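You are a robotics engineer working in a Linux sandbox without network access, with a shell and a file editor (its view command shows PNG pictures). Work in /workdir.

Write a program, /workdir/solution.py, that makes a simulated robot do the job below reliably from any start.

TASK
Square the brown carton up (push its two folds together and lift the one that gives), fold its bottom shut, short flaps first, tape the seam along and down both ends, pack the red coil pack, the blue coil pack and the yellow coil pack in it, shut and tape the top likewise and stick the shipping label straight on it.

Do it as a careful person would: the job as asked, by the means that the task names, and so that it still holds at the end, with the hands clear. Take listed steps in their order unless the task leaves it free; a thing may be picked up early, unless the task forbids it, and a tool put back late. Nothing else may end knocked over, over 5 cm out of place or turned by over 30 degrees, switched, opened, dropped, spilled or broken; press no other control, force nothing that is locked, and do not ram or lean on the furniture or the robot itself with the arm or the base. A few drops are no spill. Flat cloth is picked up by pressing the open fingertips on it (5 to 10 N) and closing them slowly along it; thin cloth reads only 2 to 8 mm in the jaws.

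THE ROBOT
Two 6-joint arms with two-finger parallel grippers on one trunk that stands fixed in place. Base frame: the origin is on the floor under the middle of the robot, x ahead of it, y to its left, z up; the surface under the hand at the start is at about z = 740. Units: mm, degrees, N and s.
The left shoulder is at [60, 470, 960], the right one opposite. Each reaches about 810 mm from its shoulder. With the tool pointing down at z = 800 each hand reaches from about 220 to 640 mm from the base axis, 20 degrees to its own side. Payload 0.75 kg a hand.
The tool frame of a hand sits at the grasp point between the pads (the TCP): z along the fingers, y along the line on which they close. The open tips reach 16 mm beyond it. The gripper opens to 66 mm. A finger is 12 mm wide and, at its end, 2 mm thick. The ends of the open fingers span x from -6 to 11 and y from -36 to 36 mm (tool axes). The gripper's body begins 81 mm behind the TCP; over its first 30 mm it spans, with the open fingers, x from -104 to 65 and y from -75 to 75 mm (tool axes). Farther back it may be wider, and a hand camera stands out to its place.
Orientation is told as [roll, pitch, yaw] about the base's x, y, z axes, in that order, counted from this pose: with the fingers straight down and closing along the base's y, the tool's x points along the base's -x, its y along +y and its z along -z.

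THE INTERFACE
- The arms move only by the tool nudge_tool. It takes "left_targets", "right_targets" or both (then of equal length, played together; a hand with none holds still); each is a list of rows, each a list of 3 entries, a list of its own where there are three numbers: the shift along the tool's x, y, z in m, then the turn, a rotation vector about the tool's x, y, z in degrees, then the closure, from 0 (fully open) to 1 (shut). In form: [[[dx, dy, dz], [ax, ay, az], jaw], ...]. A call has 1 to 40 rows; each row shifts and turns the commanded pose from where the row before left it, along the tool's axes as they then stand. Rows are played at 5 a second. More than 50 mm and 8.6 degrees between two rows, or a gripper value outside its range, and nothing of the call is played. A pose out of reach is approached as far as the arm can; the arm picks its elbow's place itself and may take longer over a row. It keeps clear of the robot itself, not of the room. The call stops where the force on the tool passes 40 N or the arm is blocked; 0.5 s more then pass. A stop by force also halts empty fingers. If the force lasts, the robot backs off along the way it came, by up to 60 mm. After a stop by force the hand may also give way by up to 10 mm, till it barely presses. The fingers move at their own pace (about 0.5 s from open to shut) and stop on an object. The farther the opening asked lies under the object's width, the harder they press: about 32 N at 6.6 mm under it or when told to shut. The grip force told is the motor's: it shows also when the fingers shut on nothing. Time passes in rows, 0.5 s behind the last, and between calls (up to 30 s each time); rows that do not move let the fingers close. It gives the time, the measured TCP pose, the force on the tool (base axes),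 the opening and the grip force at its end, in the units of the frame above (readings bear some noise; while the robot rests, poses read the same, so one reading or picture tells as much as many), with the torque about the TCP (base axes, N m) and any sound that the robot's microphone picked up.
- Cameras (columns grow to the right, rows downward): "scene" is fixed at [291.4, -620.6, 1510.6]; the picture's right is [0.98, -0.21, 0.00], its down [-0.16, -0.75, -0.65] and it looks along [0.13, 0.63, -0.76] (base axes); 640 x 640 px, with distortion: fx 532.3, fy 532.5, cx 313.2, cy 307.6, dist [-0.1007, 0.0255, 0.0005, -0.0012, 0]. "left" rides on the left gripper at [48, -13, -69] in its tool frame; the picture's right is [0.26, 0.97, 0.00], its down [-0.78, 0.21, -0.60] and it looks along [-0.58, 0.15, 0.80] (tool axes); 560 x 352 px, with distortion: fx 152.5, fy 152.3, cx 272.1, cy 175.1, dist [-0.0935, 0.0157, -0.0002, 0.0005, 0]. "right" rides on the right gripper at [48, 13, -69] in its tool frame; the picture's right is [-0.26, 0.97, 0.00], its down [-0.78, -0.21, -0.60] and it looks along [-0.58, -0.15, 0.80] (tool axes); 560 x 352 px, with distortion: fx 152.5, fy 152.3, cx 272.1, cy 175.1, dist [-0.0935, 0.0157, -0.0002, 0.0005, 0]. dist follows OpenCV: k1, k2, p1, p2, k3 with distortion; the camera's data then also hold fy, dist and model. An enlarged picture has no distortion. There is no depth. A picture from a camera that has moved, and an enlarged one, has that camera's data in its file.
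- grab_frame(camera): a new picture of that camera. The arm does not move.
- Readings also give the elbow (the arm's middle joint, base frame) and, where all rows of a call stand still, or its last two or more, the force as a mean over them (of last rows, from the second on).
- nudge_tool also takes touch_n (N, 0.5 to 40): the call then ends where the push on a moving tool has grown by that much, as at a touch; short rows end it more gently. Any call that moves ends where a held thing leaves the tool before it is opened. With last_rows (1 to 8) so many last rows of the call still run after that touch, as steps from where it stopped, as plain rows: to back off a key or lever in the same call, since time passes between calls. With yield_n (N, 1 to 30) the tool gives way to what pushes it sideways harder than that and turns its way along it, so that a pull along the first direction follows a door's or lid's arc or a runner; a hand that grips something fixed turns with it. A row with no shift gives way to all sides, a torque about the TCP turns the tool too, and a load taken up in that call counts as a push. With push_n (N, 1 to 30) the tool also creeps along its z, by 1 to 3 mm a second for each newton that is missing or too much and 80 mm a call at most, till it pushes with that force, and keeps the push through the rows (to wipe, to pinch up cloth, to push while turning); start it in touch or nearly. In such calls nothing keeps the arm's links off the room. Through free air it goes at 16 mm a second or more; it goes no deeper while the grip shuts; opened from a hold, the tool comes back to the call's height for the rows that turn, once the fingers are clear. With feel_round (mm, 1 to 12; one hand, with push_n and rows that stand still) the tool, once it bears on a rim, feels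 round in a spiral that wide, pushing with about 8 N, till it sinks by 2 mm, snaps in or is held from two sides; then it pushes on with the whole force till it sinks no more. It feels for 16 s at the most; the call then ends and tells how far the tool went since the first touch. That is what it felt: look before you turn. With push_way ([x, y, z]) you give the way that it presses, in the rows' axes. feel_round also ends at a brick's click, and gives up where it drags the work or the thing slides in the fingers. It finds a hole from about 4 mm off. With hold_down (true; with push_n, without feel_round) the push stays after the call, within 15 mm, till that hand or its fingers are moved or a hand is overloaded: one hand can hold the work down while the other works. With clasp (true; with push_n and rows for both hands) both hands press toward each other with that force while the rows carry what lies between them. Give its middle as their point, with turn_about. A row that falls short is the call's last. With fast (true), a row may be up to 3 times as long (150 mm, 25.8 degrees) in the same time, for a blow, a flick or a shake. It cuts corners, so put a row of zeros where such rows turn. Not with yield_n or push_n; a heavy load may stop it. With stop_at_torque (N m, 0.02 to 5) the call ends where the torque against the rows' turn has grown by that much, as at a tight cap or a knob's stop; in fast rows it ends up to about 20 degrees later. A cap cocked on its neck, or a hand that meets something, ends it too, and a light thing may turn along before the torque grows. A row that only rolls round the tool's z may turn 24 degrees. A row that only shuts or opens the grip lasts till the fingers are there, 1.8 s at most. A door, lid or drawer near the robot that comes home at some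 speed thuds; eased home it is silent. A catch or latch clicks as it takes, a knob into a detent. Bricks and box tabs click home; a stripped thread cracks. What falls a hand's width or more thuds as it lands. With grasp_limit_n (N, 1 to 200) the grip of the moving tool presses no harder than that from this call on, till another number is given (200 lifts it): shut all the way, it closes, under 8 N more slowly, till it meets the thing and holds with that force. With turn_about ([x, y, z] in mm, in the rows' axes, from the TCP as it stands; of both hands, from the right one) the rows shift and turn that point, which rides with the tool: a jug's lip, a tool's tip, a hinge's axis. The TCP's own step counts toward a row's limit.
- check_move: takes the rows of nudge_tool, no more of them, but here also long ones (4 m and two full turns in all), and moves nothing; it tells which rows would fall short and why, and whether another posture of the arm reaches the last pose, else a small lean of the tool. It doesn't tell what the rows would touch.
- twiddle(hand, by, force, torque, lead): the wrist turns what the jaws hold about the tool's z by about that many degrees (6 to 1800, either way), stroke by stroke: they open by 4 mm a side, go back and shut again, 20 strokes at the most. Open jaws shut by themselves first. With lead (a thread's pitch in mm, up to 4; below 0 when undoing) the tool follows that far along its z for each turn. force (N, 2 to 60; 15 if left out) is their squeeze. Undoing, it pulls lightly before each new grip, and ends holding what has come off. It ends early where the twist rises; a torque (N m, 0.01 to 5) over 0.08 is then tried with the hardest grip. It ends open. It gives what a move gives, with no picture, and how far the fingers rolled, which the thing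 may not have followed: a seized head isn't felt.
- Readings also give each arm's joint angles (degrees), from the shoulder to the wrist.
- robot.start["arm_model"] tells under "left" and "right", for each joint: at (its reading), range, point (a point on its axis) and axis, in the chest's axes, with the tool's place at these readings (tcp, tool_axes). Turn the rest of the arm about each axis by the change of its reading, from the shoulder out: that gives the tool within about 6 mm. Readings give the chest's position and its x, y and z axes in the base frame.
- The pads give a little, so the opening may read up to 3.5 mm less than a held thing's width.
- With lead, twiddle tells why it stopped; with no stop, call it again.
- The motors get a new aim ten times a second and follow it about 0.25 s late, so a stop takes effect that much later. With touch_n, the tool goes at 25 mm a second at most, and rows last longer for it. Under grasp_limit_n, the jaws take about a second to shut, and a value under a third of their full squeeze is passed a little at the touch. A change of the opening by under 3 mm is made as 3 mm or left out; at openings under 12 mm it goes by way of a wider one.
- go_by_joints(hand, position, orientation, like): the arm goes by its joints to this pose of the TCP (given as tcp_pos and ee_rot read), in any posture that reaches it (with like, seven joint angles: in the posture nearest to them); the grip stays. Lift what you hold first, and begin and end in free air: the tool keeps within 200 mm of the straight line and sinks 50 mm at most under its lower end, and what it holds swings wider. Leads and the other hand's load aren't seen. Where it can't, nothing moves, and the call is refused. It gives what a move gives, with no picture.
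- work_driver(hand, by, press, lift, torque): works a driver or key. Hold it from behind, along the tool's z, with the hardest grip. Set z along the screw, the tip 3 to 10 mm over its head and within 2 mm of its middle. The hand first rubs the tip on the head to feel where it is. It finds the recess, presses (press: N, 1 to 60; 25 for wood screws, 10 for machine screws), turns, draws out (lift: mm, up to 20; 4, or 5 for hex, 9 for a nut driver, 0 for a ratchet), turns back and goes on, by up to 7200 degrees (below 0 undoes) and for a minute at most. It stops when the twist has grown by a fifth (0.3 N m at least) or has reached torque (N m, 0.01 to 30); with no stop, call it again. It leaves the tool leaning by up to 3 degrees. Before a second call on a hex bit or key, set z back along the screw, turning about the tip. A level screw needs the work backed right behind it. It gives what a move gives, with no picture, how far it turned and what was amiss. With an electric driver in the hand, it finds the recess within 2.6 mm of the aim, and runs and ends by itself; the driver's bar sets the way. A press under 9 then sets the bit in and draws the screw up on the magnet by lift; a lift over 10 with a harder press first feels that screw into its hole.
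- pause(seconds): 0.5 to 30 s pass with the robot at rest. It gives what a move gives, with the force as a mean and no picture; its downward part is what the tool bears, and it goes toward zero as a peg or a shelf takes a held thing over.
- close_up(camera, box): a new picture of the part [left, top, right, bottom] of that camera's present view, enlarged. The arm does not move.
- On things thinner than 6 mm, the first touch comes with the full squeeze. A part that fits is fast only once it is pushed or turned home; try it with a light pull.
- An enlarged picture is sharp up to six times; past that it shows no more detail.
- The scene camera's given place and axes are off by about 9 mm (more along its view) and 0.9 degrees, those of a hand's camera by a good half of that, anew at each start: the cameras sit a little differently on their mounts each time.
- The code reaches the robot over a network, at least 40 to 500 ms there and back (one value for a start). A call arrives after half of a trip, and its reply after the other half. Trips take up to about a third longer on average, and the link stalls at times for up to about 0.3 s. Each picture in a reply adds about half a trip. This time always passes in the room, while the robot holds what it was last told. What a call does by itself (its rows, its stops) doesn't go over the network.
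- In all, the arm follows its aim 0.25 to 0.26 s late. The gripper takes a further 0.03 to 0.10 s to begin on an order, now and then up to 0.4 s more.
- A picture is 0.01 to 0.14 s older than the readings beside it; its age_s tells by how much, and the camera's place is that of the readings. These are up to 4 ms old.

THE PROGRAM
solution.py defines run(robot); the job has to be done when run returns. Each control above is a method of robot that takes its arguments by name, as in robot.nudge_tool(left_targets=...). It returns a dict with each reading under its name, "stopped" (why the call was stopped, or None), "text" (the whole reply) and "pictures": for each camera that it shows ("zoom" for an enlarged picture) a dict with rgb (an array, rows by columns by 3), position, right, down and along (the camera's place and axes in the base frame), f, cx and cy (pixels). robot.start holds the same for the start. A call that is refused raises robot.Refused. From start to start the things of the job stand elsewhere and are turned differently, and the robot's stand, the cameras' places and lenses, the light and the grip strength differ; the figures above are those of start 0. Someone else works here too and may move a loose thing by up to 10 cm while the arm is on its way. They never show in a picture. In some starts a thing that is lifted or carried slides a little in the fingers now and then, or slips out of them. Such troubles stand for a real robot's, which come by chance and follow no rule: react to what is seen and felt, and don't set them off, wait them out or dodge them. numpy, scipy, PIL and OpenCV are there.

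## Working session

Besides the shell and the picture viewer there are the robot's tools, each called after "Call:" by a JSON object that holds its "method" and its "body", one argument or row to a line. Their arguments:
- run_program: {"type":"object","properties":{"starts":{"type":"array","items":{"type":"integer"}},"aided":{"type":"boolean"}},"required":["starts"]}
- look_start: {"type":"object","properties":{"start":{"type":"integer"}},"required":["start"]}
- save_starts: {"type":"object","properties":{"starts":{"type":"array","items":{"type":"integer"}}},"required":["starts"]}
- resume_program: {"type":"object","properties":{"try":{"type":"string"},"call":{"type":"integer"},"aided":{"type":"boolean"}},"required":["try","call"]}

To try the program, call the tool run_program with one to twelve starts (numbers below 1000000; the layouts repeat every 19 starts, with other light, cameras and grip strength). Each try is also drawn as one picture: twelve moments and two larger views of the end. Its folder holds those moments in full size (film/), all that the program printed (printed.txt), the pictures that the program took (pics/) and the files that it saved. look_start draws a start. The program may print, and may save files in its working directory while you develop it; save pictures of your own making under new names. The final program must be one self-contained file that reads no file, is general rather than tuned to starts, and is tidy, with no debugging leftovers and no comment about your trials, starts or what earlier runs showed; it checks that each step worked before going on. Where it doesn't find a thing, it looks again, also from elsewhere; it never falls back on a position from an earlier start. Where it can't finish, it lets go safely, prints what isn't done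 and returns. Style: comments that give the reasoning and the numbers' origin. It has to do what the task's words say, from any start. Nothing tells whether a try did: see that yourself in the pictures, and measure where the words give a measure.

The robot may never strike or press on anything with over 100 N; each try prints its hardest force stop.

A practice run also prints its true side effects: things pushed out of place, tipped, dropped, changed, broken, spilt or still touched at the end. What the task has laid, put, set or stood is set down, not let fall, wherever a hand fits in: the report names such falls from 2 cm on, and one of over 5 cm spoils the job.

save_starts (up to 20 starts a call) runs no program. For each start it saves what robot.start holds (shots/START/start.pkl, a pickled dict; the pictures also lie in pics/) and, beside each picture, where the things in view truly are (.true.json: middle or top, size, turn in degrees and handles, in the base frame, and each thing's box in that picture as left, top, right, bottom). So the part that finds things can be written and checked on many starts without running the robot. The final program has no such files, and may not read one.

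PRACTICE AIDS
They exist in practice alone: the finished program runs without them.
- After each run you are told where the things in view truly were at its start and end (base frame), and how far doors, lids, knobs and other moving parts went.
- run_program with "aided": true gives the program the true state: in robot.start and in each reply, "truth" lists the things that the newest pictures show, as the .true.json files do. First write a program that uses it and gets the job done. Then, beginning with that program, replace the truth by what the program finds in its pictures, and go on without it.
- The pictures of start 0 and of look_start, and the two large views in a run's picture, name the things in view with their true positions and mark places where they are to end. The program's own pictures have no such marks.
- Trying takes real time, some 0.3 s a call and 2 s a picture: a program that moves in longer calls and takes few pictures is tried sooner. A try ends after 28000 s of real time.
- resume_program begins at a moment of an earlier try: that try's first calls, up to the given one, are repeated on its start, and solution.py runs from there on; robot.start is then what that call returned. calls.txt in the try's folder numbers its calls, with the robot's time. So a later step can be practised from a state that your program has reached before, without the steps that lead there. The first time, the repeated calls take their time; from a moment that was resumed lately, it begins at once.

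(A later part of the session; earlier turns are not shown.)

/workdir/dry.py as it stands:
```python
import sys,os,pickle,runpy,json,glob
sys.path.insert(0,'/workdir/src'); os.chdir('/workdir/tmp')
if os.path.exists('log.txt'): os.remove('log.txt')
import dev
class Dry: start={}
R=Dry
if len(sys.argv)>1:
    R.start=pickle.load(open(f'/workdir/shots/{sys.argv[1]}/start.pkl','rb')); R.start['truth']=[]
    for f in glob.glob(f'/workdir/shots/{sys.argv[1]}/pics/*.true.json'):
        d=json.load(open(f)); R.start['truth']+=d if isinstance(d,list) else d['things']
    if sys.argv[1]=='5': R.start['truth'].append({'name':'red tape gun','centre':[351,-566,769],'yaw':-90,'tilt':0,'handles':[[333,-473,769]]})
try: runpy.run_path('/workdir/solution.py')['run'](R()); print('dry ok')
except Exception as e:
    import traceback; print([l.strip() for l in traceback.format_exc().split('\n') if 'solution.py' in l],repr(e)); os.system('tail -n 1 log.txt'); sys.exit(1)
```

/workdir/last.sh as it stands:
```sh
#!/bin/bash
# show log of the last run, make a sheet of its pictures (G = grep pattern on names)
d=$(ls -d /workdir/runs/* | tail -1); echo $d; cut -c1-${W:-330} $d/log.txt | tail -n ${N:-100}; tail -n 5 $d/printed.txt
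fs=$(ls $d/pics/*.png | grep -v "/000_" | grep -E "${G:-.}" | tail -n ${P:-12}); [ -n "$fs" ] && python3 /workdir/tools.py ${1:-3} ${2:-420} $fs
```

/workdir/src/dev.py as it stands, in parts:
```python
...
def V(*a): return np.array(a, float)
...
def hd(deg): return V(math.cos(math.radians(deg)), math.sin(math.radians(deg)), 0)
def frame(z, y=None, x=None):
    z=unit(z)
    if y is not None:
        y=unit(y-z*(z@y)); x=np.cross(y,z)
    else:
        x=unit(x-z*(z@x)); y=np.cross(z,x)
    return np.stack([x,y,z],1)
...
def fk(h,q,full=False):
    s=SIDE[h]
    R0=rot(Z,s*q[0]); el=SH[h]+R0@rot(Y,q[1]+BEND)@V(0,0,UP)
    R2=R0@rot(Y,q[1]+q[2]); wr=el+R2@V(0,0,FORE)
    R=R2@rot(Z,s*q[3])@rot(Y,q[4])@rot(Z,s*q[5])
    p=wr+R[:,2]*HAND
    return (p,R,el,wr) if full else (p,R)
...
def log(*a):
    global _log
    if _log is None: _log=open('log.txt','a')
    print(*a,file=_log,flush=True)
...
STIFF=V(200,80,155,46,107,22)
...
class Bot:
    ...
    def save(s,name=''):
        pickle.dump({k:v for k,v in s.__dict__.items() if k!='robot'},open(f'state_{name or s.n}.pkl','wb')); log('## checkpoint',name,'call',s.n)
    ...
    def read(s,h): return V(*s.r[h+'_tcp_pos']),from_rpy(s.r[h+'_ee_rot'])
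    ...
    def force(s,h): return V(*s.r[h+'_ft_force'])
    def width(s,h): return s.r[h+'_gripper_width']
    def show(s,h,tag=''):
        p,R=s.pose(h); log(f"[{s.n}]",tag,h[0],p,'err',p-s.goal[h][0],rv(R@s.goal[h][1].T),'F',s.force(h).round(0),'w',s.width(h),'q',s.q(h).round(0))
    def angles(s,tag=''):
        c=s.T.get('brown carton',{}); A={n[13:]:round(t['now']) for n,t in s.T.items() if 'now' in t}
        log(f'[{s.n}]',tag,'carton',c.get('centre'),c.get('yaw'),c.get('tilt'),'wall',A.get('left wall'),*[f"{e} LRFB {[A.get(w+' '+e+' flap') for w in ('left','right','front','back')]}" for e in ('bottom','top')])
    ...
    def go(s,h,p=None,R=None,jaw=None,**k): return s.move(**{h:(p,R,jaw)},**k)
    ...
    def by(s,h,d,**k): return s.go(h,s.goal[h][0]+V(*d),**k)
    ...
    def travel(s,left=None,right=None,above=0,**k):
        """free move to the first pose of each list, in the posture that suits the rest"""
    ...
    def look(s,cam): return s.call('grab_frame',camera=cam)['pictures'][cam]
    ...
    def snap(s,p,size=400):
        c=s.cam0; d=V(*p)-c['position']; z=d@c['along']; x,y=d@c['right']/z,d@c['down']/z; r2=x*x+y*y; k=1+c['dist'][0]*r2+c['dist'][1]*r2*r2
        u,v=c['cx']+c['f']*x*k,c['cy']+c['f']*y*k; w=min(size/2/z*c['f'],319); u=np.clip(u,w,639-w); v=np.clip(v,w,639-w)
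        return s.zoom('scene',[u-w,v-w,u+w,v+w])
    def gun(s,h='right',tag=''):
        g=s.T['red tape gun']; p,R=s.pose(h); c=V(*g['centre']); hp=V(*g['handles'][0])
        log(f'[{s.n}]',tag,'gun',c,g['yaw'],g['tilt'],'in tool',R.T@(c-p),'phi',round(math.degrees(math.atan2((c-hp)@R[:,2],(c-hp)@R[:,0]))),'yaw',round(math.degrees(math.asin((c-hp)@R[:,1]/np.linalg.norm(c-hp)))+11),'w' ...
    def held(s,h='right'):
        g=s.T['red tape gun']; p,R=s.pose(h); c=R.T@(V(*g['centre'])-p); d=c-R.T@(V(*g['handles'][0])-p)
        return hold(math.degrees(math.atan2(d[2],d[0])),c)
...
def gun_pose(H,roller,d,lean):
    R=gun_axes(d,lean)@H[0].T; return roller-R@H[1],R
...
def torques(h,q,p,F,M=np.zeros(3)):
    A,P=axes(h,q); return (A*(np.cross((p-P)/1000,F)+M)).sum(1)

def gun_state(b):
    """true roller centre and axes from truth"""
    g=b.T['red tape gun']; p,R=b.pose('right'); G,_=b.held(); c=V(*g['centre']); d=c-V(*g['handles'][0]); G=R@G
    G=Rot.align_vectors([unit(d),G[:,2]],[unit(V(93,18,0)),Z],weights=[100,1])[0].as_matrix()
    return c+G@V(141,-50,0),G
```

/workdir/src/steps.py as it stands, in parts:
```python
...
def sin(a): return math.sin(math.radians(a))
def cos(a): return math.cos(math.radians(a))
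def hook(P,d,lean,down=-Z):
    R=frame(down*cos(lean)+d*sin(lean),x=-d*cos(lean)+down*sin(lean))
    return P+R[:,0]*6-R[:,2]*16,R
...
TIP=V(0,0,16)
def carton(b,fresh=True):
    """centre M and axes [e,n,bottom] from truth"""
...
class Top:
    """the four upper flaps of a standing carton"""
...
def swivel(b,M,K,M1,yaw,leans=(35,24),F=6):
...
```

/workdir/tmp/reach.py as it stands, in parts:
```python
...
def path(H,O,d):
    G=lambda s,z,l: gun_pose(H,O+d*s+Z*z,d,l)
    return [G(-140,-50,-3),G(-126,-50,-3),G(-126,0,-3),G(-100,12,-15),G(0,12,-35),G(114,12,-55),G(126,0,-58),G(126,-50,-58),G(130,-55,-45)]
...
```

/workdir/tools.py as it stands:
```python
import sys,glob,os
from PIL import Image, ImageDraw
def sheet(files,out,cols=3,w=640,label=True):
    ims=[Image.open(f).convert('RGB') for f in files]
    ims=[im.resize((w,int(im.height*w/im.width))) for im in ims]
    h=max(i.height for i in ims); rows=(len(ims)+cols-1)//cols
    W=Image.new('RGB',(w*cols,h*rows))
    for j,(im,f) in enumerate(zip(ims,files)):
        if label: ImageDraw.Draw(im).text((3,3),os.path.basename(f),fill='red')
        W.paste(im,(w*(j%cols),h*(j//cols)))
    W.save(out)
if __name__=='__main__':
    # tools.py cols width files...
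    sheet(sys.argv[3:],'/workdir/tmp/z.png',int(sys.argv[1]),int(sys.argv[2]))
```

Call:
{"method": "resume_program", "body": {
  "try": "042_start5",
  "call": 86,
  "aided": true
}}

```text
start 5: the program ran to its end; ended at 353 s after 36 calls; force stops 0; side effects: order carton back bottom is still touched; order carton front bottom is still touched; order gun is still touched; picture: runs/048_start5/film.png
truly, at the start (base frame, mm): brown carton middle [412.0, -144.0, 742.0], turned -83.0 degrees; red coil pack middle [423.0, 302.0, 766.0], turned -88.0 degrees; brown carton inside top [368.0, -150.0, 819.0], turned -83.0 degrees; blue coil pack middle [425.0, 214.0, 766.0], turned -90.0 degrees; yellow coil pack middle [426.0, 126.0, 766.0], turned -87.0 degrees; shipping label middle [619.0, -307.0, 815.0], turned -84.0 degrees; grey pack tray middle [425.0, 214.0, 747.0], turned -89.0 degrees; brown carton front bottom flap middle [324.0, -156.0, 742.0], turned to 0.0 degrees (shut 90.0, open 0.0); brown carton left bottom flap middle [324.0, -121.0, 749.0], turned to 0.0 degrees (shut 90.0, open 0.0); brown carton left wall middle [408.0, -110.0, 749.0], turned to 2.0 degrees (shut 90.0, open 0.0); brown carton back bottom flap middle [344.0, -305.0, 751.0], turned to 0.2 degrees (shut 90.0, open 0.0); brown carton back wall middle [432.0, -293.0, 751.0], turned to 178.0 degrees (shut 90.0, open 0.0); blue work shirt middle [625.0, 288.0, 784.0], its own corners (two of the hem, then the upper outer ends) [[533.0, 280.0, 743.0], [636.0, 306.0, 742.0], [545.0, 164.0, 752.0], [558.0, 347.0, 741.0]], the middle of its top edge [734.0, 257.0, 745.0], 12% lying open; brown carton right wall middle [436.0, -328.0, 744.0], turned to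 2.0 degrees (shut 90.0, open 0.0); brown carton left top flap middle [492.0, -99.0, 749.0], turned to 0.0 degrees (shut 90.0, open 0.0); brown carton front top flap middle [501.0, -133.0, 742.0], turned to 0.0 degrees (shut 90.0, open 0.0)
truly, at the end (base frame, mm): brown carton middle [356.0, -167.0, 866.0], turned -32.0 degrees; red coil pack middle [423.0, 302.0, 766.0], turned -88.0 degrees; brown carton inside top [397.0, -103.0, 911.0], turned -32.0 degrees; blue coil pack middle [425.0, 214.0, 766.0], turned -90.0 degrees; yellow coil pack middle [426.0, 126.0, 766.0], turned -87.0 degrees; shipping label middle [619.0, -307.0, 815.0], turned -84.0 degrees; brown carton left bottom flap middle [335.0, -63.0, 913.0], turned to 90.0 degrees (shut 90.0, open 0.0); brown carton left wall middle [303.0, -43.0, 866.0], turned to 89.9 degrees (shut 90.0, open 0.0); brown carton front bottom flap middle [376.0, -135.0, 917.0], turned to 90.3 degrees (shut 90.0, open 0.0); brown carton back bottom flap middle [418.0, -70.0, 917.0], turned to 90.3 degrees (shut 90.0, open 0.0); red tape gun middle [417.0, -118.0, 1079.0], turned -33.0 degrees; brown carton back wall middle [438.0, -38.0, 866.0], turned to 90.1 degrees (shut 90.0, open 0.0); brown carton right bottom flap middle [459.0, -142.0, 913.0], turned to 90.0 degrees (shut 90.0, open 0.0); brown carton left top flap middle [303.0, -43.0, 781.0], turned to -0.0 degrees (shut 90.0, open 0.0); brown carton front top flap middle [356.0, -167.0, 778.0], turned to -0.1 degrees (shut 90.0, open 0.0); brown carton right wall middle [491.0, -162.0, 866.0], turned to 89.9 degrees (shut 90.0, open 0.0)
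truly, parts that move: brown carton front bottom flap turns from 90 (shut) to 0 (open) degrees: 0 at the start, 0 to 90.3 on the way, 90.3 at the end; brown carton left bottom flap turns from 90 (shut) to 0 (open) degrees: 0 at the start, 0 to 90 on the way, 90 at the end; brown carton left wall turns from 90 (shut) to 0 (open) degrees: 2 at the start, 2 to 89.9 on the way, 89.9 at the end; brown carton back bottom flap turns from 90 (shut) to 0 (open) degrees: 0.2 at the start, 0.2 to 90.3 on the way, 90.3 at the end; brown carton back wall turns from 90 (shut) to 0 (open) degrees: 178 at the start, 90.1 to 178 on the way, 90.1 at the end; brown carton right wall turns from 90 (shut) to 0 (open) degrees: 2 at the start, 2 to 89.9 on the way, 89.9 at the end; brown carton left top flap turns from 90 (shut) to 0 (open) degrees: 0 at the start, 0 to 0 on the way, -0 at the end; brown carton front top flap turns from 90 (shut) to 0 (open) degrees: 0 at the start, -0.1 to 1.1 on the way, -0.1 at the end
```

```bash
cd /workdir && G=zoom W=260 ./last.sh 3 480
```

```text
/workdir/runs/048_start5
resumed /workdir/runs/042_start5/state_shut.pkl 86
carton [ 396.2 -104.   866.1] e [ 84. -54.  -0.] bottom [ -0.   0. 100.] 5 res 0.4
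[96] 40 carton [355.0, -168.0, 866.0] -32.0 90 wall 90 bottom LRFB [87, 87, 47, 46] top LRFB [0, 0, 1, 0]
[96]  l [334.5 -63.5 979.2] err [ 2.2  0.  -0.1] [ 0.1 -0.5  0.1] F [ 0. -5.  8.] w 65.5 q [ 72.  27.  81. -50.  41.  70.]
[97] 5 carton [356.0, -167.0, 866.0] -32.0 90 wall 90 bottom LRFB [89, 89, 85, 84] top LRFB [0, 0, 0, 0]
[98] flat carton [356.0, -167.0, 866.0] -32.0 90 wall 90 bottom LRFB [90, 90, 90, 90] top LRFB [0, 0, 0, 0]
[98]  l [336.4 -64.3 935.2] err [ 4.1 -0.8 -4.1] [-0.5 -0.4  0.6] F [ 0.  0. 35.] w 65.5 q [ 72.  30.  84. -57.  37.  79.]
[105] grip gun [ 348. -566.  769.] -88.0 0 in tool [ 74.9 -17.    5.5] phi -1 yaw -1 w 21.8 F [ 1. -1.  6.] err [-2.3  2.7 -1.5]
[106] 60 gun [ 347. -575.  809.] -90.0 16 in tool [ 73.7 -15.4  26.6] phi 16 yaw 0 w 21.8 F [ -0.   1. -13.] err [-1.7  2.3 -0.5]
[107] 170 gun [ 346. -593.  880.] -90.0 52 in tool [ 52.4 -15.9  64.1] phi 51 yaw 0 w 21.6 F [  2.   1. -13.] err [-2.8  2.3 -2. ]
[108] 270 gun [ 347. -616.  982.] -89.0 53 in tool [ 51.9 -15.8  65.2] phi 52 yaw 0 w 21.6 F [  2.   1. -12.] err [-2.5 -1.1  0.8]
[112] before roller [-145.     4.6  -40.8] lean -2 roll -2 F [20.  8.  3.] w 21.6 phi 53
[112]  carton [356.0, -167.0, 866.0] -32.0 90 wall 90 bottom LRFB [90, 90, 90, 90] top LRFB [0, 0, 0, 1]
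## checkpoint ready call 112
[114] touch roller [-125.3    4.1  -41.2] lean -3 roll -1 F [20.  6.  2.] w 21.6 phi 53
[114]  carton [356.0, -167.0, 866.0] -32.0 90 wall 90 bottom LRFB [90, 90, 90, 90] top LRFB [0, 0, 0, 1]
[116] up roller [-114.9    4.6    7.6] lean -2 roll -2 F [-16.  -9. -15.] w 21.6 phi 53
[116]  carton [356.0, -167.0, 866.0] -32.0 90 wall 90 bottom LRFB [90, 90, 90, 90] top LRFB [0, 0, 0, 1]
[119] corner roller [-123.7   -4.8   -5.2] lean -15 roll 2 F [19.  9.  5.] w 21.8 phi 53
[119]  carton [356.0, -167.0, 866.0] -32.0 90 wall 90 bottom LRFB [90, 90, 90, 90] top LRFB [0, 0, 0, 1]
[120] note: heard: rip, rip, rip
[121] -40 roller [-48.2  -2.9  10.1] lean -28 roll 1 F [ 9. 11.  5.] w 22.6 phi 52
[121]  carton [356.0, -167.0, 866.0] -32.0 90 wall 90 bottom LRFB [90, 90, 90, 90] top LRFB [0, 0, 0, 1]
## checkpoint top call 122
{'red tape gun': {'name': 'red tape gun', 'centre': [417.0, -118.0, 1079.0], 'size': [307.0, 125.0, 58.0], 'yaw': -33.0, 'tilt': 90, 'foot_top_z': [914.0, 1243.0], 'handles': [[367.0, -85.0, 1152.0]]}}
```

View /workdir/tmp/z.png

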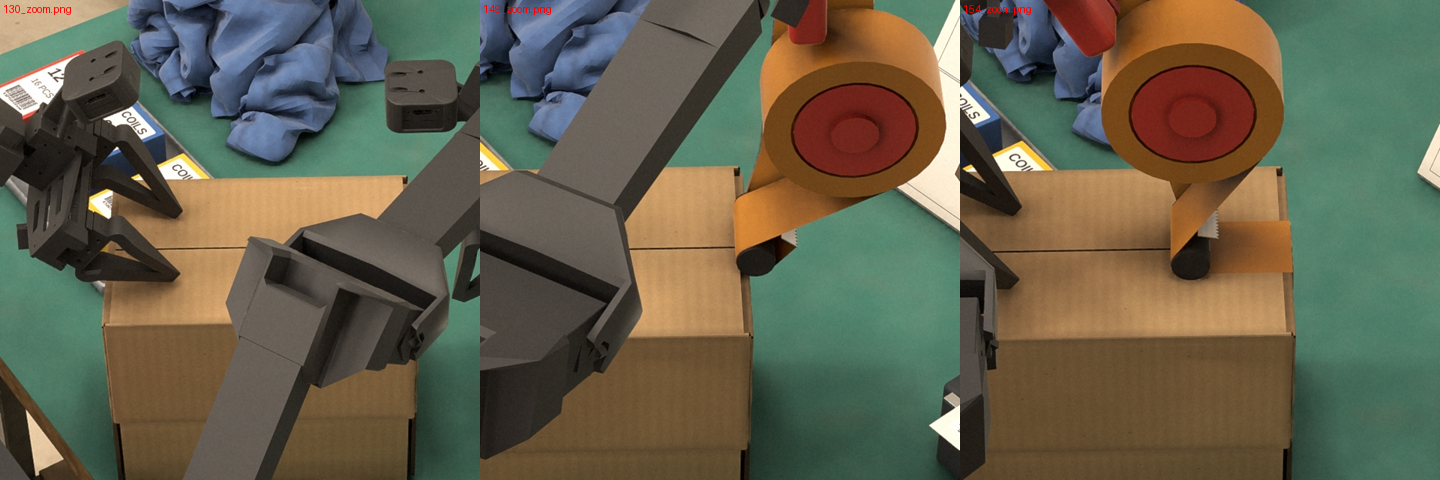

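```bash
cd /workdir
cat > solution.py <<'E'
import sys; sys.path.insert(0,'/workdir/src')
from steps import *
def run(robot):
    b=Bot(robot,'/workdir/runs/048_start5/state_top.pkl'); M,K=b.extra['pose']
    t=Top(M,K); e,f,O=t.e,t.f,t.O+4*Z
    H=b.held(); d=-e; G=lambda s,z,lean: gun_pose(H,O+d*s+Z*z,d,lean)
    def st(tag):
        b.look('scene'); r,A=gun_state(b); r=r-O; log(f'[{b.n}]',tag,'roller',V(r@d,r@f,r[2]),'lean',round(math.degrees(math.atan2(A[:,0]@d,-A[2,0]))),'roll',round(math.degrees(math.asin(A[2,2]))),'F',b.force('right').round(0),'w',b.width('right'),'phi',round(math.degrees(math.atan2(*b.held()[0][[2,0],0]))))
        b.angles()
    b.snap(O-d*114-Z*30,130)
    del b.push['left']; b.by('left',Z*15,step=5); b.by('left',Z*25+f*40+d*20); st('left off')
    L=lambda z: hook(O-e*40+f*55+Z*z,hd(-90),55)+(1,)
    b.go('left',*L(40)); b.go('left',*L(0),step=8); b.push['left']=(-Z*8,TIP); b.go('left',settle=3); st('left on'); b.show('left')
    b.push['right']=(-Z*6+d*2,H[1])
    b.go('right',*G(30,12,-45),step=6); st('30')
    b.go('right',*G(105,12,-63),step=6); st('105'); b.snap(O,350); b.save('corner')
    for a in (30,60,90):
        b.push['right']=((-Z*cos(a)-d*sin(a))*4+(d*cos(a)-Z*sin(a))*2,H[1]); b.go('right',*G(114+12*sin(a),12*cos(a),-63),step=3,settle=2); st(f'corner {a}')
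    b.go('right',*G(126,-50,-63),step=4); st('down'); b.snap(O+d*114,300); b.look('left'); b.look('right'); b.save('down')
    for l in (-55,-48,-40): b.go('right',*G(126+max(0,l+55)*.7,-50,l),step=4,turn=2,settle=2); st(f'cut {l}')
    b.snap(O+d*114,300); b.look('left')
E
python3 dry.py
```

```text
dry ok
```

Call:
{"method": "resume_program", "body": {
  "try": "048_start5",
  "call": 122,
  "aided": true
}}

```text
start 5: the program ran to its end; ended at 391 s after 32 calls; force stops 0; side effects: order carton back bottom is still touched; order gun is still touched; picture: runs/049_start5/film.png
truly, at the start (base frame, mm): brown carton middle [412.0, -144.0, 742.0], turned -83.0 degrees; red coil pack middle [423.0, 302.0, 766.0], turned -88.0 degrees; brown carton inside top [368.0, -150.0, 819.0], turned -83.0 degrees; blue coil pack middle [425.0, 214.0, 766.0], turned -90.0 degrees; yellow coil pack middle [426.0, 126.0, 766.0], turned -87.0 degrees; shipping label middle [619.0, -307.0, 815.0], turned -84.0 degrees; grey pack tray middle [425.0, 214.0, 747.0], turned -89.0 degrees; brown carton front bottom flap middle [324.0, -156.0, 742.0], turned to 0.0 degrees (shut 90.0, open 0.0); brown carton left bottom flap middle [324.0, -121.0, 749.0], turned to 0.0 degrees (shut 90.0, open 0.0); brown carton left wall middle [408.0, -110.0, 749.0], turned to 2.0 degrees (shut 90.0, open 0.0); brown carton back bottom flap middle [344.0, -305.0, 751.0], turned to 0.2 degrees (shut 90.0, open 0.0); brown carton back wall middle [432.0, -293.0, 751.0], turned to 178.0 degrees (shut 90.0, open 0.0); blue work shirt middle [625.0, 288.0, 784.0], its own corners (two of the hem, then the upper outer ends) [[533.0, 280.0, 743.0], [636.0, 306.0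, 742.0], [545.0, 164.0, 752.0], [558.0, 347.0, 741.0]], the middle of its top edge [734.0, 257.0, 745.0], 12% lying open; brown carton right wall middle [436.0, -328.0, 744.0], turned to 2.0 degrees (shut 90.0, open 0.0); brown carton left top flap middle [492.0, -99.0, 749.0], turned to 0.0 degrees (shut 90.0, open 0.0); brown carton front top flap middle [501.0, -133.0, 742.0], turned to 0.0 degrees (shut 90.0, open 0.0)
truly, at the end (base frame, mm): brown carton middle [356.0, -167.0, 866.0], turned -32.0 degrees; red coil pack middle [423.0, 302.0, 766.0], turned -88.0 degrees; brown carton inside top [397.0, -102.0, 911.0], turned -32.0 degrees; blue coil pack middle [425.0, 214.0, 766.0], turned -90.0 degrees; yellow coil pack middle [426.0, 126.0, 766.0], turned -87.0 degrees; shipping label middle [619.0, -307.0, 815.0], turned -84.0 degrees; brown carton back bottom flap middle [418.0, -70.0, 917.0], turned to 90.3 degrees (shut 90.0, open 0.0); brown carton left bottom flap middle [335.0, -63.0, 913.0], turned to 90.0 degrees (shut 90.0, open 0.0); brown carton back wall middle [438.0, -38.0, 866.0], turned to 90.2 degrees (shut 90.0, open 0.0); red tape gun middle [239.0, -4.0, 1000.0], turned -33.0 degrees; brown carton front bottom flap middle [376.0, -135.0, 917.0], turned to 90.2 degrees (shut 90.0, open 0.0); brown carton left wall middle [303.0, -42.0, 866.0], turned to 89.8 degrees (shut 90.0, open 0.0); brown carton right bottom flap middle [459.0, -142.0, 913.0], turned to 90.0 degrees (shut 90.0, open 0.0); brown carton back top flap middle [438.0, -38.0, 778.0], turned to 1.3 degrees (shut 90.0, open 0.0); brown carton right wall middle [491.0, -162.0, 866.0], turned to 89.8 degrees (shut 90.0, open 0.0); brown carton left top flap middle [303.0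, -43.0, 781.0], turned to -0.0 degrees (shut 90.0, open 0.0)
truly, parts that move: brown carton front bottom flap turns from 90 (shut) to 0 (open) degrees: 0 at the start, 0 to 90.3 on the way, 90.2 at the end; brown carton left bottom flap turns from 90 (shut) to 0 (open) degrees: 0 at the start, 0 to 90 on the way, 90 at the end; brown carton left wall turns from 90 (shut) to 0 (open) degrees: 2 at the start, 2 to 89.9 on the way, 89.8 at the end; brown carton back bottom flap turns from 90 (shut) to 0 (open) degrees: 0.2 at the start, 0.2 to 90.3 on the way, 90.3 at the end; brown carton back wall turns from 90 (shut) to 0 (open) degrees: 178 at the start, 90.1 to 178 on the way, 90.2 at the end; brown carton right wall turns from 90 (shut) to 0 (open) degrees: 2 at the start, 2 to 89.9 on the way, 89.8 at the end; brown carton left top flap turns from 90 (shut) to 0 (open) degrees: 0 at the start, 0 to 0 on the way, -0 at the end; brown carton front top flap turns from 90 (shut) to 0 (open) degrees: 0 at the start, -0.1 to 1.1 on the way, -0.1 at the end
```

```bash
cd /workdir && G='zoom|left|right' W=200 ./last.sh 4 420 | grep -v "bottom LRFB \[90, 90, 90, 90\]"
```

```text
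/workdir/runs/049_start5
resumed /workdir/runs/048_start5/state_top.pkl 122
[126] left off roller [-49.2  -2.1  10.3] lean -29 roll 1 F [ 8. 11.  6.] w 22.6 phi 52
[130] left on roller [-47.7  -1.2  10.2] lean -29 roll 0 F [6. 7. 3.] w 22.6 phi 53
[130]  l [396.8 -23.1 934.9] err [ 5.  -3.5  9.6] [-1.4 -0.3  0.4] F [ 1. -1. 31.] w 0.0 q [ 44.  31.  88.  71.  39. -95.]
[131] note: heard: rip, rip, rip
[132] 30 roller [24.3 -2.7  8.8] lean -49 roll 1 F [  1. -14.  -3.] w 22.4 phi 52
[133] note: heard: rip, rip, rip
[134] 105 roller [101.3  -3.2   8.5] lean -67 roll 1 F [  4. -14.  -2.] w 22.4 phi 52
## checkpoint corner call 135
[137] corner 30 roller [120.8  -2.8   2.1] lean -65 roll 1 F [  4. -16.  -3.] w 21.8 phi 52
[139] corner 60 roller [126.8  -4.   -9.5] lean -63 roll 0 F [  4. -17.  -7.] w 21.8 phi 52
[141] corner 90 roller [127.5  -1.3 -11.7] lean -62 roll 0 F [-1.  2. -1.] w 21.6 phi 52
[143] down roller [127.8  -0.7 -61.7] lean -62 roll 0 F [-2.  2.  1.] w 21.8 phi 52
## checkpoint down call 146
[148] cut -55 roller [127.3  -1.1 -67.1] lean -54 roll 0 F [-5. 20. -5.] w 21.8 phi 52
[150] cut -48 roller [127.8  -1.4 -62.8] lean -48 roll 0 F [-3. 18. -5.] w 21.8 phi 53
[152] cut -40 roller [134.7   0.1 -61.3] lean -40 roll 0 F [-2. 19. -3.] w 21.8 phi 52
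```

View /workdir/tmp/z.png

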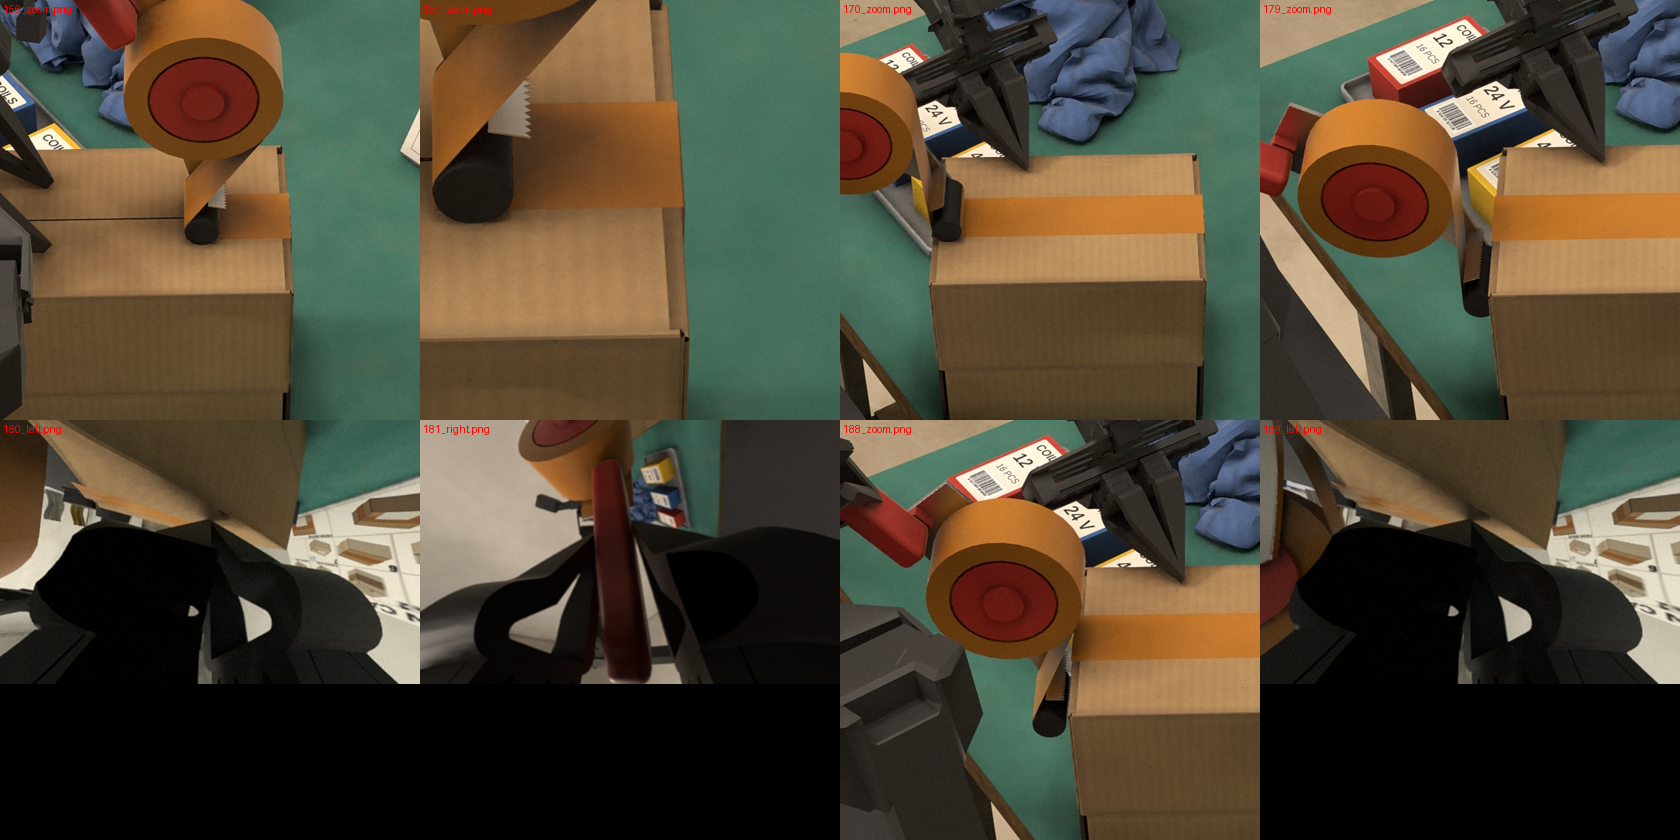

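```bash
cd /workdir && cat > solution.py <<'E'
import sys; sys.path.insert(0,'/workdir/src')
from steps import *
def run(robot):
    b=Bot(robot,'/workdir/runs/049_start5/state_down.pkl'); M,K=b.extra['pose']
    t=Top(M,K); e,f,O=t.e,t.f,t.O+4*Z
    H=b.held(); d=-e; G=lambda s,z,lean: gun_pose(H,O+d*s+Z*z,d,lean)
    def st(tag):
        b.look('scene'); r,A=gun_state(b); r=r-O; log(f'[{b.n}]',tag,'roller',V(r@d,r@f,r[2]),'lean',round(math.degrees(math.atan2(A[:,0]@d,-A[2,0]))),'roll',round(math.degrees(math.asin(A[2,2]))),'F',b.force('right').round(0),'w',b.width('right'),'phi',round(math.degrees(math.atan2(*b.held()[0][[2,0],0]))))
    for l in (-55,-48,-40): b.go('right',*G(126+max(0,l+55)*.7,-50,l),step=4,turn=2,settle=2)
    st('cut'); del b.push['right']
    b.go('right',*G(160,-45,-40),step=4,settle=2); st('away'); b.snap(O+d*130,200)
    b.go('right',*G(185,-30,-40),step=4,settle=2); st('away'); b.snap(O+d*130,200); b.angles()
    del b.push['left']; b.by('left',Z*80+Y*40)
    b.go('right',*G(150,80,-40),step=15); b.go('right',*G(-100,80,-20)); b.go('right',*G(-230,0,0)); b.look('right'); b.snap(O,350)
    b.travel(left=[hook(O+d*140-Z*30,e,40)+(0,)],above=980); b.look('left'); b.angles()
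E
python3 dry.py
```

```text
!! ik trouble right 7 8 [ 621.5 -245.1 1143.6] [ 16.5  36.2  25.1  22.2  87.4 -36.7] None
["try: runpy.run_path('/workdir/solution.py')['run'](R()); print('dry ok')", 'File "/workdir/solution.py", line 14, in run'] RuntimeError('ik')
```

```bash
cd /workdir && cat >> src/steps.py <<'E'
def put_gun(b):
    P,u=b.extra['gun home']; R=frame(-Z,x=u)
    b.travel(right=[(P+Z*230+u*65,R),(P,R)],above=1100)
    b.go('right',P+Z*170+u*65,step=12); b.gun(tag='170'); b.load['right']=(2.5,V(0,0,12))
    for z,a in ((130,42),(90,20),(50,8),(20,2)): b.go('right',P+Z*z+u*a,step=8); b.gun(tag=z)
    del b.load['right']; b.go('right',P,step=5,settle=2); b.gun(tag=0); b.go('right',jaw=.2,settle=3); b.go('right',P+Z*110); b.look('right'); b.gun(tag='put')
E
python3 - <<'P'
s=open('/workdir/solution.py').read()
i=s.index("    b.go('right',*G(150,80")
s=s[:i]+'''    b.go('right',*G(170,60,-40),step=15); b.go('right',*G(0,80,-20)); put_gun(b)
    b.travel(left=[hook(O+d*150-Z*30,e,30)+(0,)],above=980); b.look('left'); b.angles()
    b.by('left',Z*100); swivel(b,M,K,M,-88); M,K=carton(b); b.snap(M,350); b.save('taped')
'''
open('/workdir/solution.py','w').write(s)
P
python3 dry.py
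```

```text
!! no posture right []
["try: runpy.run_path('/workdir/solution.py')['run'](R()); print('dry ok')", 'File "/workdir/solution.py", line 16, in run'] RuntimeError('posture')
```

```bash
cd /workdir && sed -i 's/swivel(b,M,K,M,-88)/swivel(b,M,K,M,-88,(35,10))/' solution.py && python3 dry.py
```

```text
dry ok
```

Call:
{"method": "resume_program", "body": {
  "try": "049_start5",
  "call": 146,
  "aided": true
}}

```text
start 5: the program ran to its end; ended at 449 s after 35 calls; force stops 0; side effects: none; picture: runs/050_start5/film.png
truly, at the start (base frame, mm): brown carton middle [412.0, -144.0, 742.0], turned -83.0 degrees; red coil pack middle [423.0, 302.0, 766.0], turned -88.0 degrees; brown carton inside top [368.0, -150.0, 819.0], turned -83.0 degrees; blue coil pack middle [425.0, 214.0, 766.0], turned -90.0 degrees; yellow coil pack middle [426.0, 126.0, 766.0], turned -87.0 degrees; shipping label middle [619.0, -307.0, 815.0], turned -84.0 degrees; grey pack tray middle [425.0, 214.0, 747.0], turned -89.0 degrees; brown carton front bottom flap middle [324.0, -156.0, 742.0], turned to 0.0 degrees (shut 90.0, open 0.0); brown carton left bottom flap middle [324.0, -121.0, 749.0], turned to 0.0 degrees (shut 90.0, open 0.0); brown carton left wall middle [408.0, -110.0, 749.0], turned to 2.0 degrees (shut 90.0, open 0.0); brown carton back bottom flap middle [344.0, -305.0, 751.0], turned to 0.2 degrees (shut 90.0, open 0.0); brown carton back wall middle [432.0, -293.0, 751.0], turned to 178.0 degrees (shut 90.0, open 0.0); blue work shirt middle [625.0, 288.0, 784.0], its own corners (two of the hem, then the upper outer ends) [[533.0, 280.0, 743.0], [636.0, 306.0, 742.0], [545.0, 164.0, 752.0], [558.0, 347.0, 741.0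]], the middle of its top edge [734.0, 257.0, 745.0], 12% lying open; brown carton right wall middle [436.0, -328.0, 744.0], turned to 2.0 degrees (shut 90.0, open 0.0); brown carton left top flap middle [492.0, -99.0, 749.0], turned to 0.0 degrees (shut 90.0, open 0.0); brown carton front top flap middle [501.0, -133.0, 742.0], turned to 0.0 degrees (shut 90.0, open 0.0)
truly, at the end (base frame, mm): brown carton middle [320.0, -108.0, 866.0], turned -88.0 degrees; red coil pack middle [423.0, 302.0, 766.0], turned -88.0 degrees; brown carton inside top [396.0, -105.0, 911.0], turned -88.0 degrees; blue coil pack middle [425.0, 214.0, 766.0], turned -90.0 degrees; yellow coil pack middle [426.0, 126.0, 766.0], turned -87.0 degrees; shipping label middle [619.0, -307.0, 815.0], turned -84.0 degrees; brown carton left bottom flap middle [394.0, -31.0, 913.0], turned to 89.9 degrees (shut 90.0, open 0.0); brown carton right bottom flap middle [399.0, -179.0, 913.0], turned to 89.9 degrees (shut 90.0, open 0.0); brown carton left wall middle [393.0, 7.0, 866.0], turned to 89.8 degrees (shut 90.0, open 0.0); brown carton right wall middle [401.0, -217.0, 866.0], turned to 89.8 degrees (shut 90.0, open 0.0); brown carton front bottom flap middle [358.0, -106.0, 917.0], turned to 90.1 degrees (shut 90.0, open 0.0); brown carton back bottom flap middle [435.0, -104.0, 917.0], turned to 90.2 degrees (shut 90.0, open 0.0); brown carton left top flap middle [393.0, 7.0, 782.0], turned to -0.0 degrees (shut 90.0, open 0.0); brown carton right top flap middle [400.0, -217.0, 782.0], turned to -0.0 degrees (shut 90.0, open 0.0); brown carton back wall middle [473.0, -102.0, 866.0], turned to 90.2 degrees (shut 90.0, open 0.0); brown carton back top flap middle [472.0, -102.0, 778.0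], turned to 1.5 degrees (shut 90.0, open 0.0)
truly, parts that move: brown carton front bottom flap turns from 90 (shut) to 0 (open) degrees: 0 at the start, 0 to 90.3 on the way, 90.1 at the end; brown carton left bottom flap turns from 90 (shut) to 0 (open) degrees: 0 at the start, 0 to 90 on the way, 89.9 at the end; brown carton left wall turns from 90 (shut) to 0 (open) degrees: 2 at the start, 2 to 89.9 on the way, 89.8 at the end; brown carton back bottom flap turns from 90 (shut) to 0 (open) degrees: 0.2 at the start, 0.2 to 90.3 on the way, 90.2 at the end; brown carton back wall turns from 90 (shut) to 0 (open) degrees: 178 at the start, 90.1 to 178 on the way, 90.2 at the end; brown carton right wall turns from 90 (shut) to 0 (open) degrees: 2 at the start, 2 to 89.9 on the way, 89.8 at the end; brown carton left top flap turns from 90 (shut) to 0 (open) degrees: 0 at the start, 0 to 0 on the way, -0 at the end; brown carton front top flap turns from 90 (shut) to 0 (open) degrees: 0 at the start, -0.2 to 0 on the way, -0.1 at the end
```

```bash
cd /workdir && G='zoom|left' W=200 ./last.sh 3 480 | grep -v "bottom LRFB \[90, 90, 90, 90\]"
```

```text
/workdir/runs/050_start5
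resumed /workdir/runs/049_start5/state_down.pkl 146
[150] cut roller [133.5   0.5 -56.2] lean -39 roll 0 F [-2. 16. -4.] w 22.1 phi 53
[152] away roller [165.2   4.1 -43.3] lean -38 roll -1 F [  3. -17. -10.] w 22.1 phi 53
[155] away roller [190.4   4.5 -28.3] lean -38 roll -1 F [  4. -18. -10.] w 22.1 phi 52
[159] note: heard: snap
[161] 170 gun [ 351. -601.  880.] -90.0 59 in tool [ 46.1 -13.5  72.1] phi 58 yaw 2 w 21.8 F [ 2.  3. 14.] err [2.6 3.2 5.4]
[162] 130 gun [ 349. -589.  855.] -93.0 40 in tool [ 60.9 -12.4  51.4] phi 39 yaw 3 w 22.1 F [ 1.  4. 10.] err [3.  6.6 0.7]
[163] 90 gun [ 348. -576.  830.] -92.0 26 in tool [ 67.9 -14.5  36.1] phi 25 yaw 1 w 21.8 F [2. 3. 6.] err [1.4 5.4 0.5]
[164] 50 gun [ 348. -568.  803.] -91.0 14 in tool [ 71.5 -15.   22.3] phi 13 yaw 1 w 21.8 F [2. 2. 6.] err [ 0.8  5.2 -0.3]
[165] 20 gun [ 347. -563.  783.] -91.0 6 in tool [ 72.1 -14.8  13.1] phi 5 yaw 1 w 21.8 F [2. 1. 5.] err [0.3 5.1 0.3]
[166] 0 gun [ 345. -561.  769.] -91.0 0 in tool [ 72.  -14.9   5.5] phi -1 yaw 1 w 21.6 F [ 1.  0. 13.] err [-2.4  5.  -1.4]
[169] put gun [ 345. -561.  769.] -91.0 0 in tool [ 71.7 -14.9 114.2] phi -1 yaw 1 w 52.8 F [-0. -0. -7.] err [-3.2  2.5 -2.4]
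carton [ 396.8 -105.   866. ] e [   4. -100.    0.] bottom [  0.   0. 100.] 4 res 0.7
## checkpoint taped call 181
```

View /workdir/tmp/z.png

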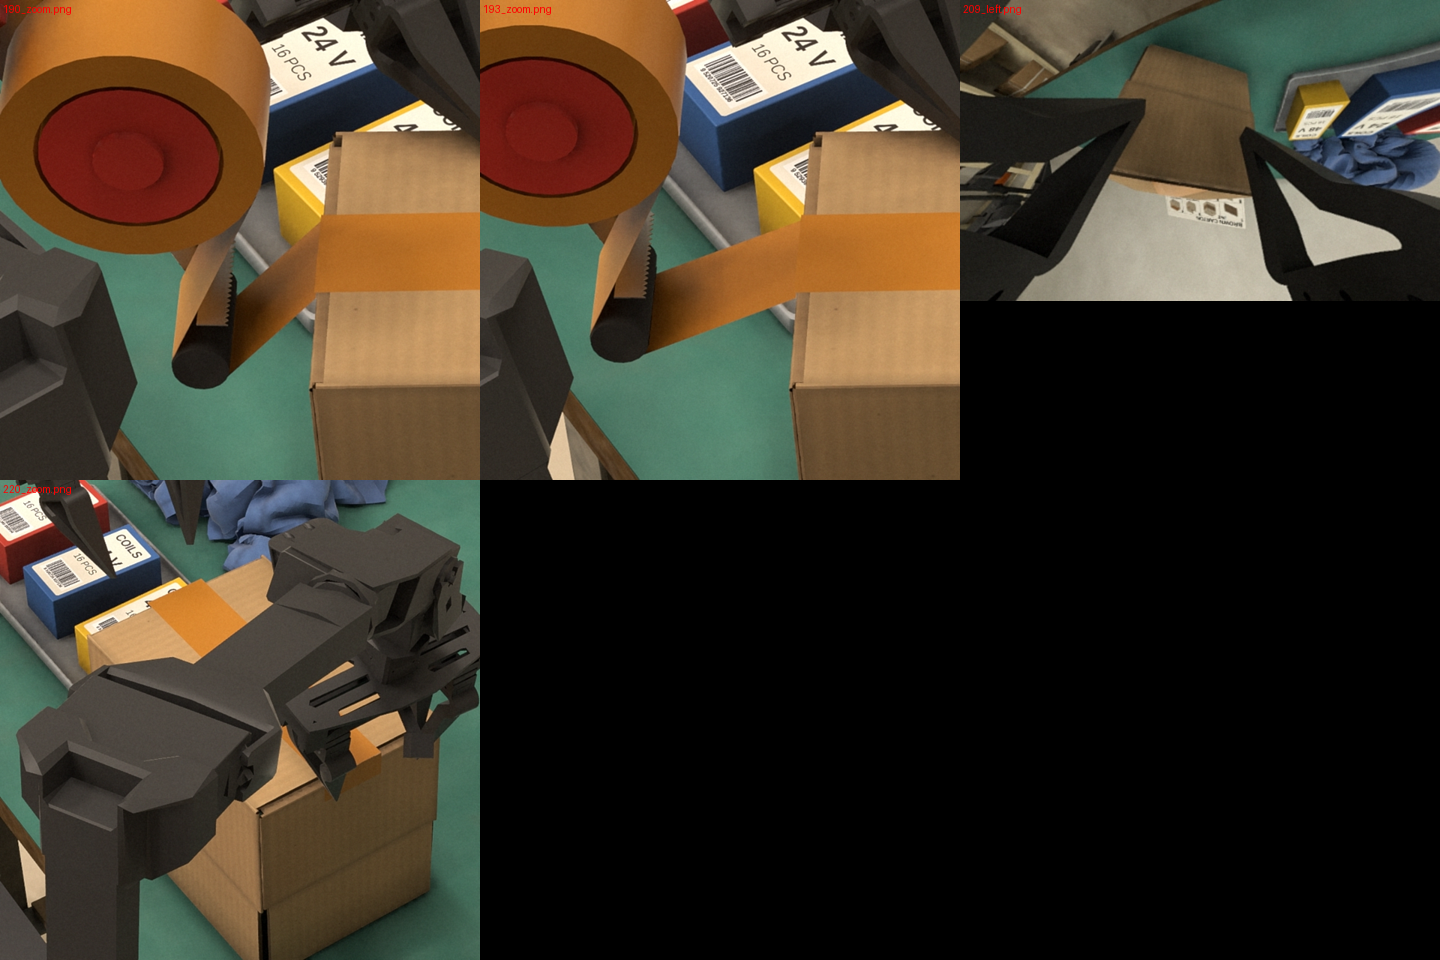

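```bash
cd /workdir
cat > solution.py <<'E'
import sys; sys.path.insert(0,'/workdir/src')
from steps import *
def run(robot):
    b=Bot(robot,'/workdir/runs/048_start5/state_ready.pkl'); M,K=b.extra['pose']
    t=Top(M,K); e,f,O=t.e,t.f,t.O+4*Z
    H=b.held(); d=-e; G=lambda s,z,lean: gun_pose(H,O+d*s+Z*z,d,lean)
    def st(tag):
        b.look('scene'); r,A=gun_state(b); r=r-O; c=V(*b.T['brown carton']['centre'])+f*77-M
        log(f'[{b.n}]',tag,'roller',V(r@d,r@f,r[2]),'lean',round(math.degrees(math.atan2(A[:,0]@d,-A[2,0]))),'roll',round(math.degrees(math.asin(A[2,2]))),'F',b.force('right').round(0),'w',b.width('right'),'carton',V(c@d,c@f,c[2]),b.T['brown carton']['yaw'])
    def give(F):
        q=b.qg['right']; p,R=b.goal['right']; P=p+R@H[1]; p1,R1=fk('right',q+np.degrees(torques('right',q,P,F)/STIFF)); x=p1+R1@H[1]-P; log('give',V(x@d,x@f,x[2]))
    give(d*10); give(Z*10)
    b.go('right',*G(-126,-55,-3),step=4,settle=1); st('touch')
    for N in (4,8): b.push['right']=(d*N,H[1]); b.go('right',settle=3); st(f'press {N}')
    for z in (-40,-25,-10): b.go('right',*G(-126,z,-3),step=4); st(f'up {z}')
    b.snap(O-d*114-Z*30,130)
    for a in (0,30,60,90):
        b.push['right']=((d*cos(a)-Z*sin(a))*(8-a/30),H[1]); b.go('right',*G(-114-12*cos(a),10*sin(a),-3-a/8),step=4,settle=1); st(f'corner {a}')
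    b.go('right',*G(-40,10,-25),step=6); st('-40')
    del b.push['left']; b.by('left',Z*15,step=5); b.by('left',Z*25+f*40+d*20)
    L=lambda z: hook(O-e*40+f*55+Z*z,hd(-90),55)+(1,)
    b.go('left',*L(40)); b.go('left',*L(0),step=8); b.push['left']=(-Z*12,TIP); b.go('left',settle=3)
    b.go('right',*G(105,10,-63),step=6); st('105'); b.save('corner'); give(d*10); give(Z*10)
    for a in (30,60,90):
        b.push['right']=((-Z*cos(a)-d*sin(a))*(5+a/30),H[1]); b.go('right',*G(114+12*sin(a),10*cos(a),-63),step=3,settle=1); st(f'corner {a}')
    for z in (-20,-40,-60): b.go('right',*G(126,z,-63),step=4); st(f'down {z}')
    b.snap(O+d*114,200); b.save('down')
    for l in (-55,-50,-45,-40,-35,-30): b.go('right',*G(126+max(0,l+55)*.5,-60,l),step=4,turn=2,settle=1); st(f'cut {l}')
    b.snap(O+d*114,200); del b.push['right']
    b.go('right',*G(165,-55,-40),step=4,settle=2); st('away'); b.snap(O+d*130,200)
E
python3 dry.py
```

```text
dry ok
```

Call:
{"method": "resume_program", "body": {
  "try": "048_start5",
  "call": 112,
  "aided": true
}}

```text
start 5: the program crashed; ended at 369 s after 28 calls; force stops 1, the hardest at 40 N; side effects: order carton back bottom is still touched; order gun is still touched; picture: runs/051_start5/film.png
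truly, at the start (base frame, mm): brown carton middle [412.0, -144.0, 742.0], turned -83.0 degrees; red coil pack middle [423.0, 302.0, 766.0], turned -88.0 degrees; brown carton inside top [368.0, -150.0, 819.0], turned -83.0 degrees; blue coil pack middle [425.0, 214.0, 766.0], turned -90.0 degrees; yellow coil pack middle [426.0, 126.0, 766.0], turned -87.0 degrees; shipping label middle [619.0, -307.0, 815.0], turned -84.0 degrees; grey pack tray middle [425.0, 214.0, 747.0], turned -89.0 degrees; brown carton front bottom flap middle [324.0, -156.0, 742.0], turned to 0.0 degrees (shut 90.0, open 0.0); brown carton left bottom flap middle [324.0, -121.0, 749.0], turned to 0.0 degrees (shut 90.0, open 0.0); brown carton left wall middle [408.0, -110.0, 749.0], turned to 2.0 degrees (shut 90.0, open 0.0); brown carton back bottom flap middle [344.0, -305.0, 751.0], turned to 0.2 degrees (shut 90.0, open 0.0); brown carton back wall middle [432.0, -293.0, 751.0], turned to 178.0 degrees (shut 90.0, open 0.0); blue work shirt middle [625.0, 288.0, 784.0], its own corners (two of the hem, then the upper outer ends) [[533.0, 280.0, 743.0], [636.0, 306.0, 742.0], [545.0, 164.0, 752.0], [558.0, 347.0, 741.0]], the middle of its top edge [734.0, 257.0, 745.0], 12% lying open; brown carton right wall middle [436.0, -328.0, 744.0], turned to 2.0 degrees (shut 90.0, open 0.0); brown carton left top flap middle [492.0, -99.0, 749.0], turned to 0.0 degrees (shut 90.0, open 0.0); brown carton front top flap middle [501.0, -133.0, 742.0], turned to 0.0 degrees (shut 90.0, open 0.0)
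truly, at the end (base frame, mm): brown carton middle [356.0, -167.0, 866.0], turned -32.0 degrees; red coil pack middle [423.0, 302.0, 766.0], turned -88.0 degrees; brown carton inside top [397.0, -103.0, 911.0], turned -32.0 degrees; blue coil pack middle [425.0, 214.0, 766.0], turned -90.0 degrees; yellow coil pack middle [426.0, 126.0, 766.0], turned -87.0 degrees; shipping label middle [619.0, -307.0, 815.0], turned -84.0 degrees; brown carton back bottom flap middle [418.0, -70.0, 917.0], turned to 90.3 degrees (shut 90.0, open 0.0); brown carton left bottom flap middle [335.0, -63.0, 913.0], turned to 90.0 degrees (shut 90.0, open 0.0); brown carton back wall middle [438.0, -38.0, 866.0], turned to 90.2 degrees (shut 90.0, open 0.0); red tape gun middle [420.0, -121.0, 1079.0], turned -33.0 degrees; brown carton front bottom flap middle [376.0, -135.0, 917.0], turned to 90.3 degrees (shut 90.0, open 0.0); brown carton left wall middle [302.0, -43.0, 866.0], turned to 89.8 degrees (shut 90.0, open 0.0); brown carton right bottom flap middle [459.0, -142.0, 913.0], turned to 90.0 degrees (shut 90.0, open 0.0); brown carton left top flap middle [302.0, -43.0, 782.0], turned to -0.0 degrees (shut 90.0, open 0.0); brown carton right wall middle [491.0, -162.0, 866.0], turned to 89.8 degrees (shut 90.0, open 0.0); brown carton front top flap middle [356.0, -167.0, 778.0], turned to 0.0 degrees (shut 90.0, open 0.0)
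truly, parts that move: brown carton front bottom flap turns from 90 (shut) to 0 (open) degrees: 0 at the start, 0 to 90.3 on the way, 90.3 at the end; brown carton left bottom flap turns from 90 (shut) to 0 (open) degrees: 0 at the start, 0 to 90 on the way, 90 at the end; brown carton left wall turns from 90 (shut) to 0 (open) degrees: 2 at the start, 2 to 89.9 on the way, 89.8 at the end; brown carton back bottom flap turns from 90 (shut) to 0 (open) degrees: 0.2 at the start, 0.2 to 90.3 on the way, 90.3 at the end; brown carton back wall turns from 90 (shut) to 0 (open) degrees: 178 at the start, 90.1 to 178 on the way, 90.2 at the end; brown carton right wall turns from 90 (shut) to 0 (open) degrees: 2 at the start, 2 to 89.9 on the way, 89.8 at the end; brown carton left top flap turns from 90 (shut) to 0 (open) degrees: 0 at the start, 0 to 0 on the way, -0 at the end; brown carton front top flap turns from 90 (shut) to 0 (open) degrees: 0 at the start, -0.1 to 1.1 on the way, 0 at the end
Traceback (most recent call last):
  File "solution.py", line 22, in run
    b.go('left',*L(40)); b.go('left',*L(0),step=8); b.push['left']=(-Z*12,TIP); b.go('left',settle=3)
                                                                                ~~~~^^^^^^^^^^^^^^^^^
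  File "/workdir/src/dev.py", line 159, in go
    def go(s,h,p=None,R=None,jaw=None,**k): return s.move(**{h:(p,R,jaw)},**k)
                                                   ~~~~~~^^^^^^^^^^^^^^^^^^^^^
  File "/workdir/src/dev.py", line 157, in move
    if not may_stop: raise RuntimeError('stopped')
                     ^^^^^^^^^^^^^^^^^^^^^^^^^^^^^
RuntimeError: stopped
```

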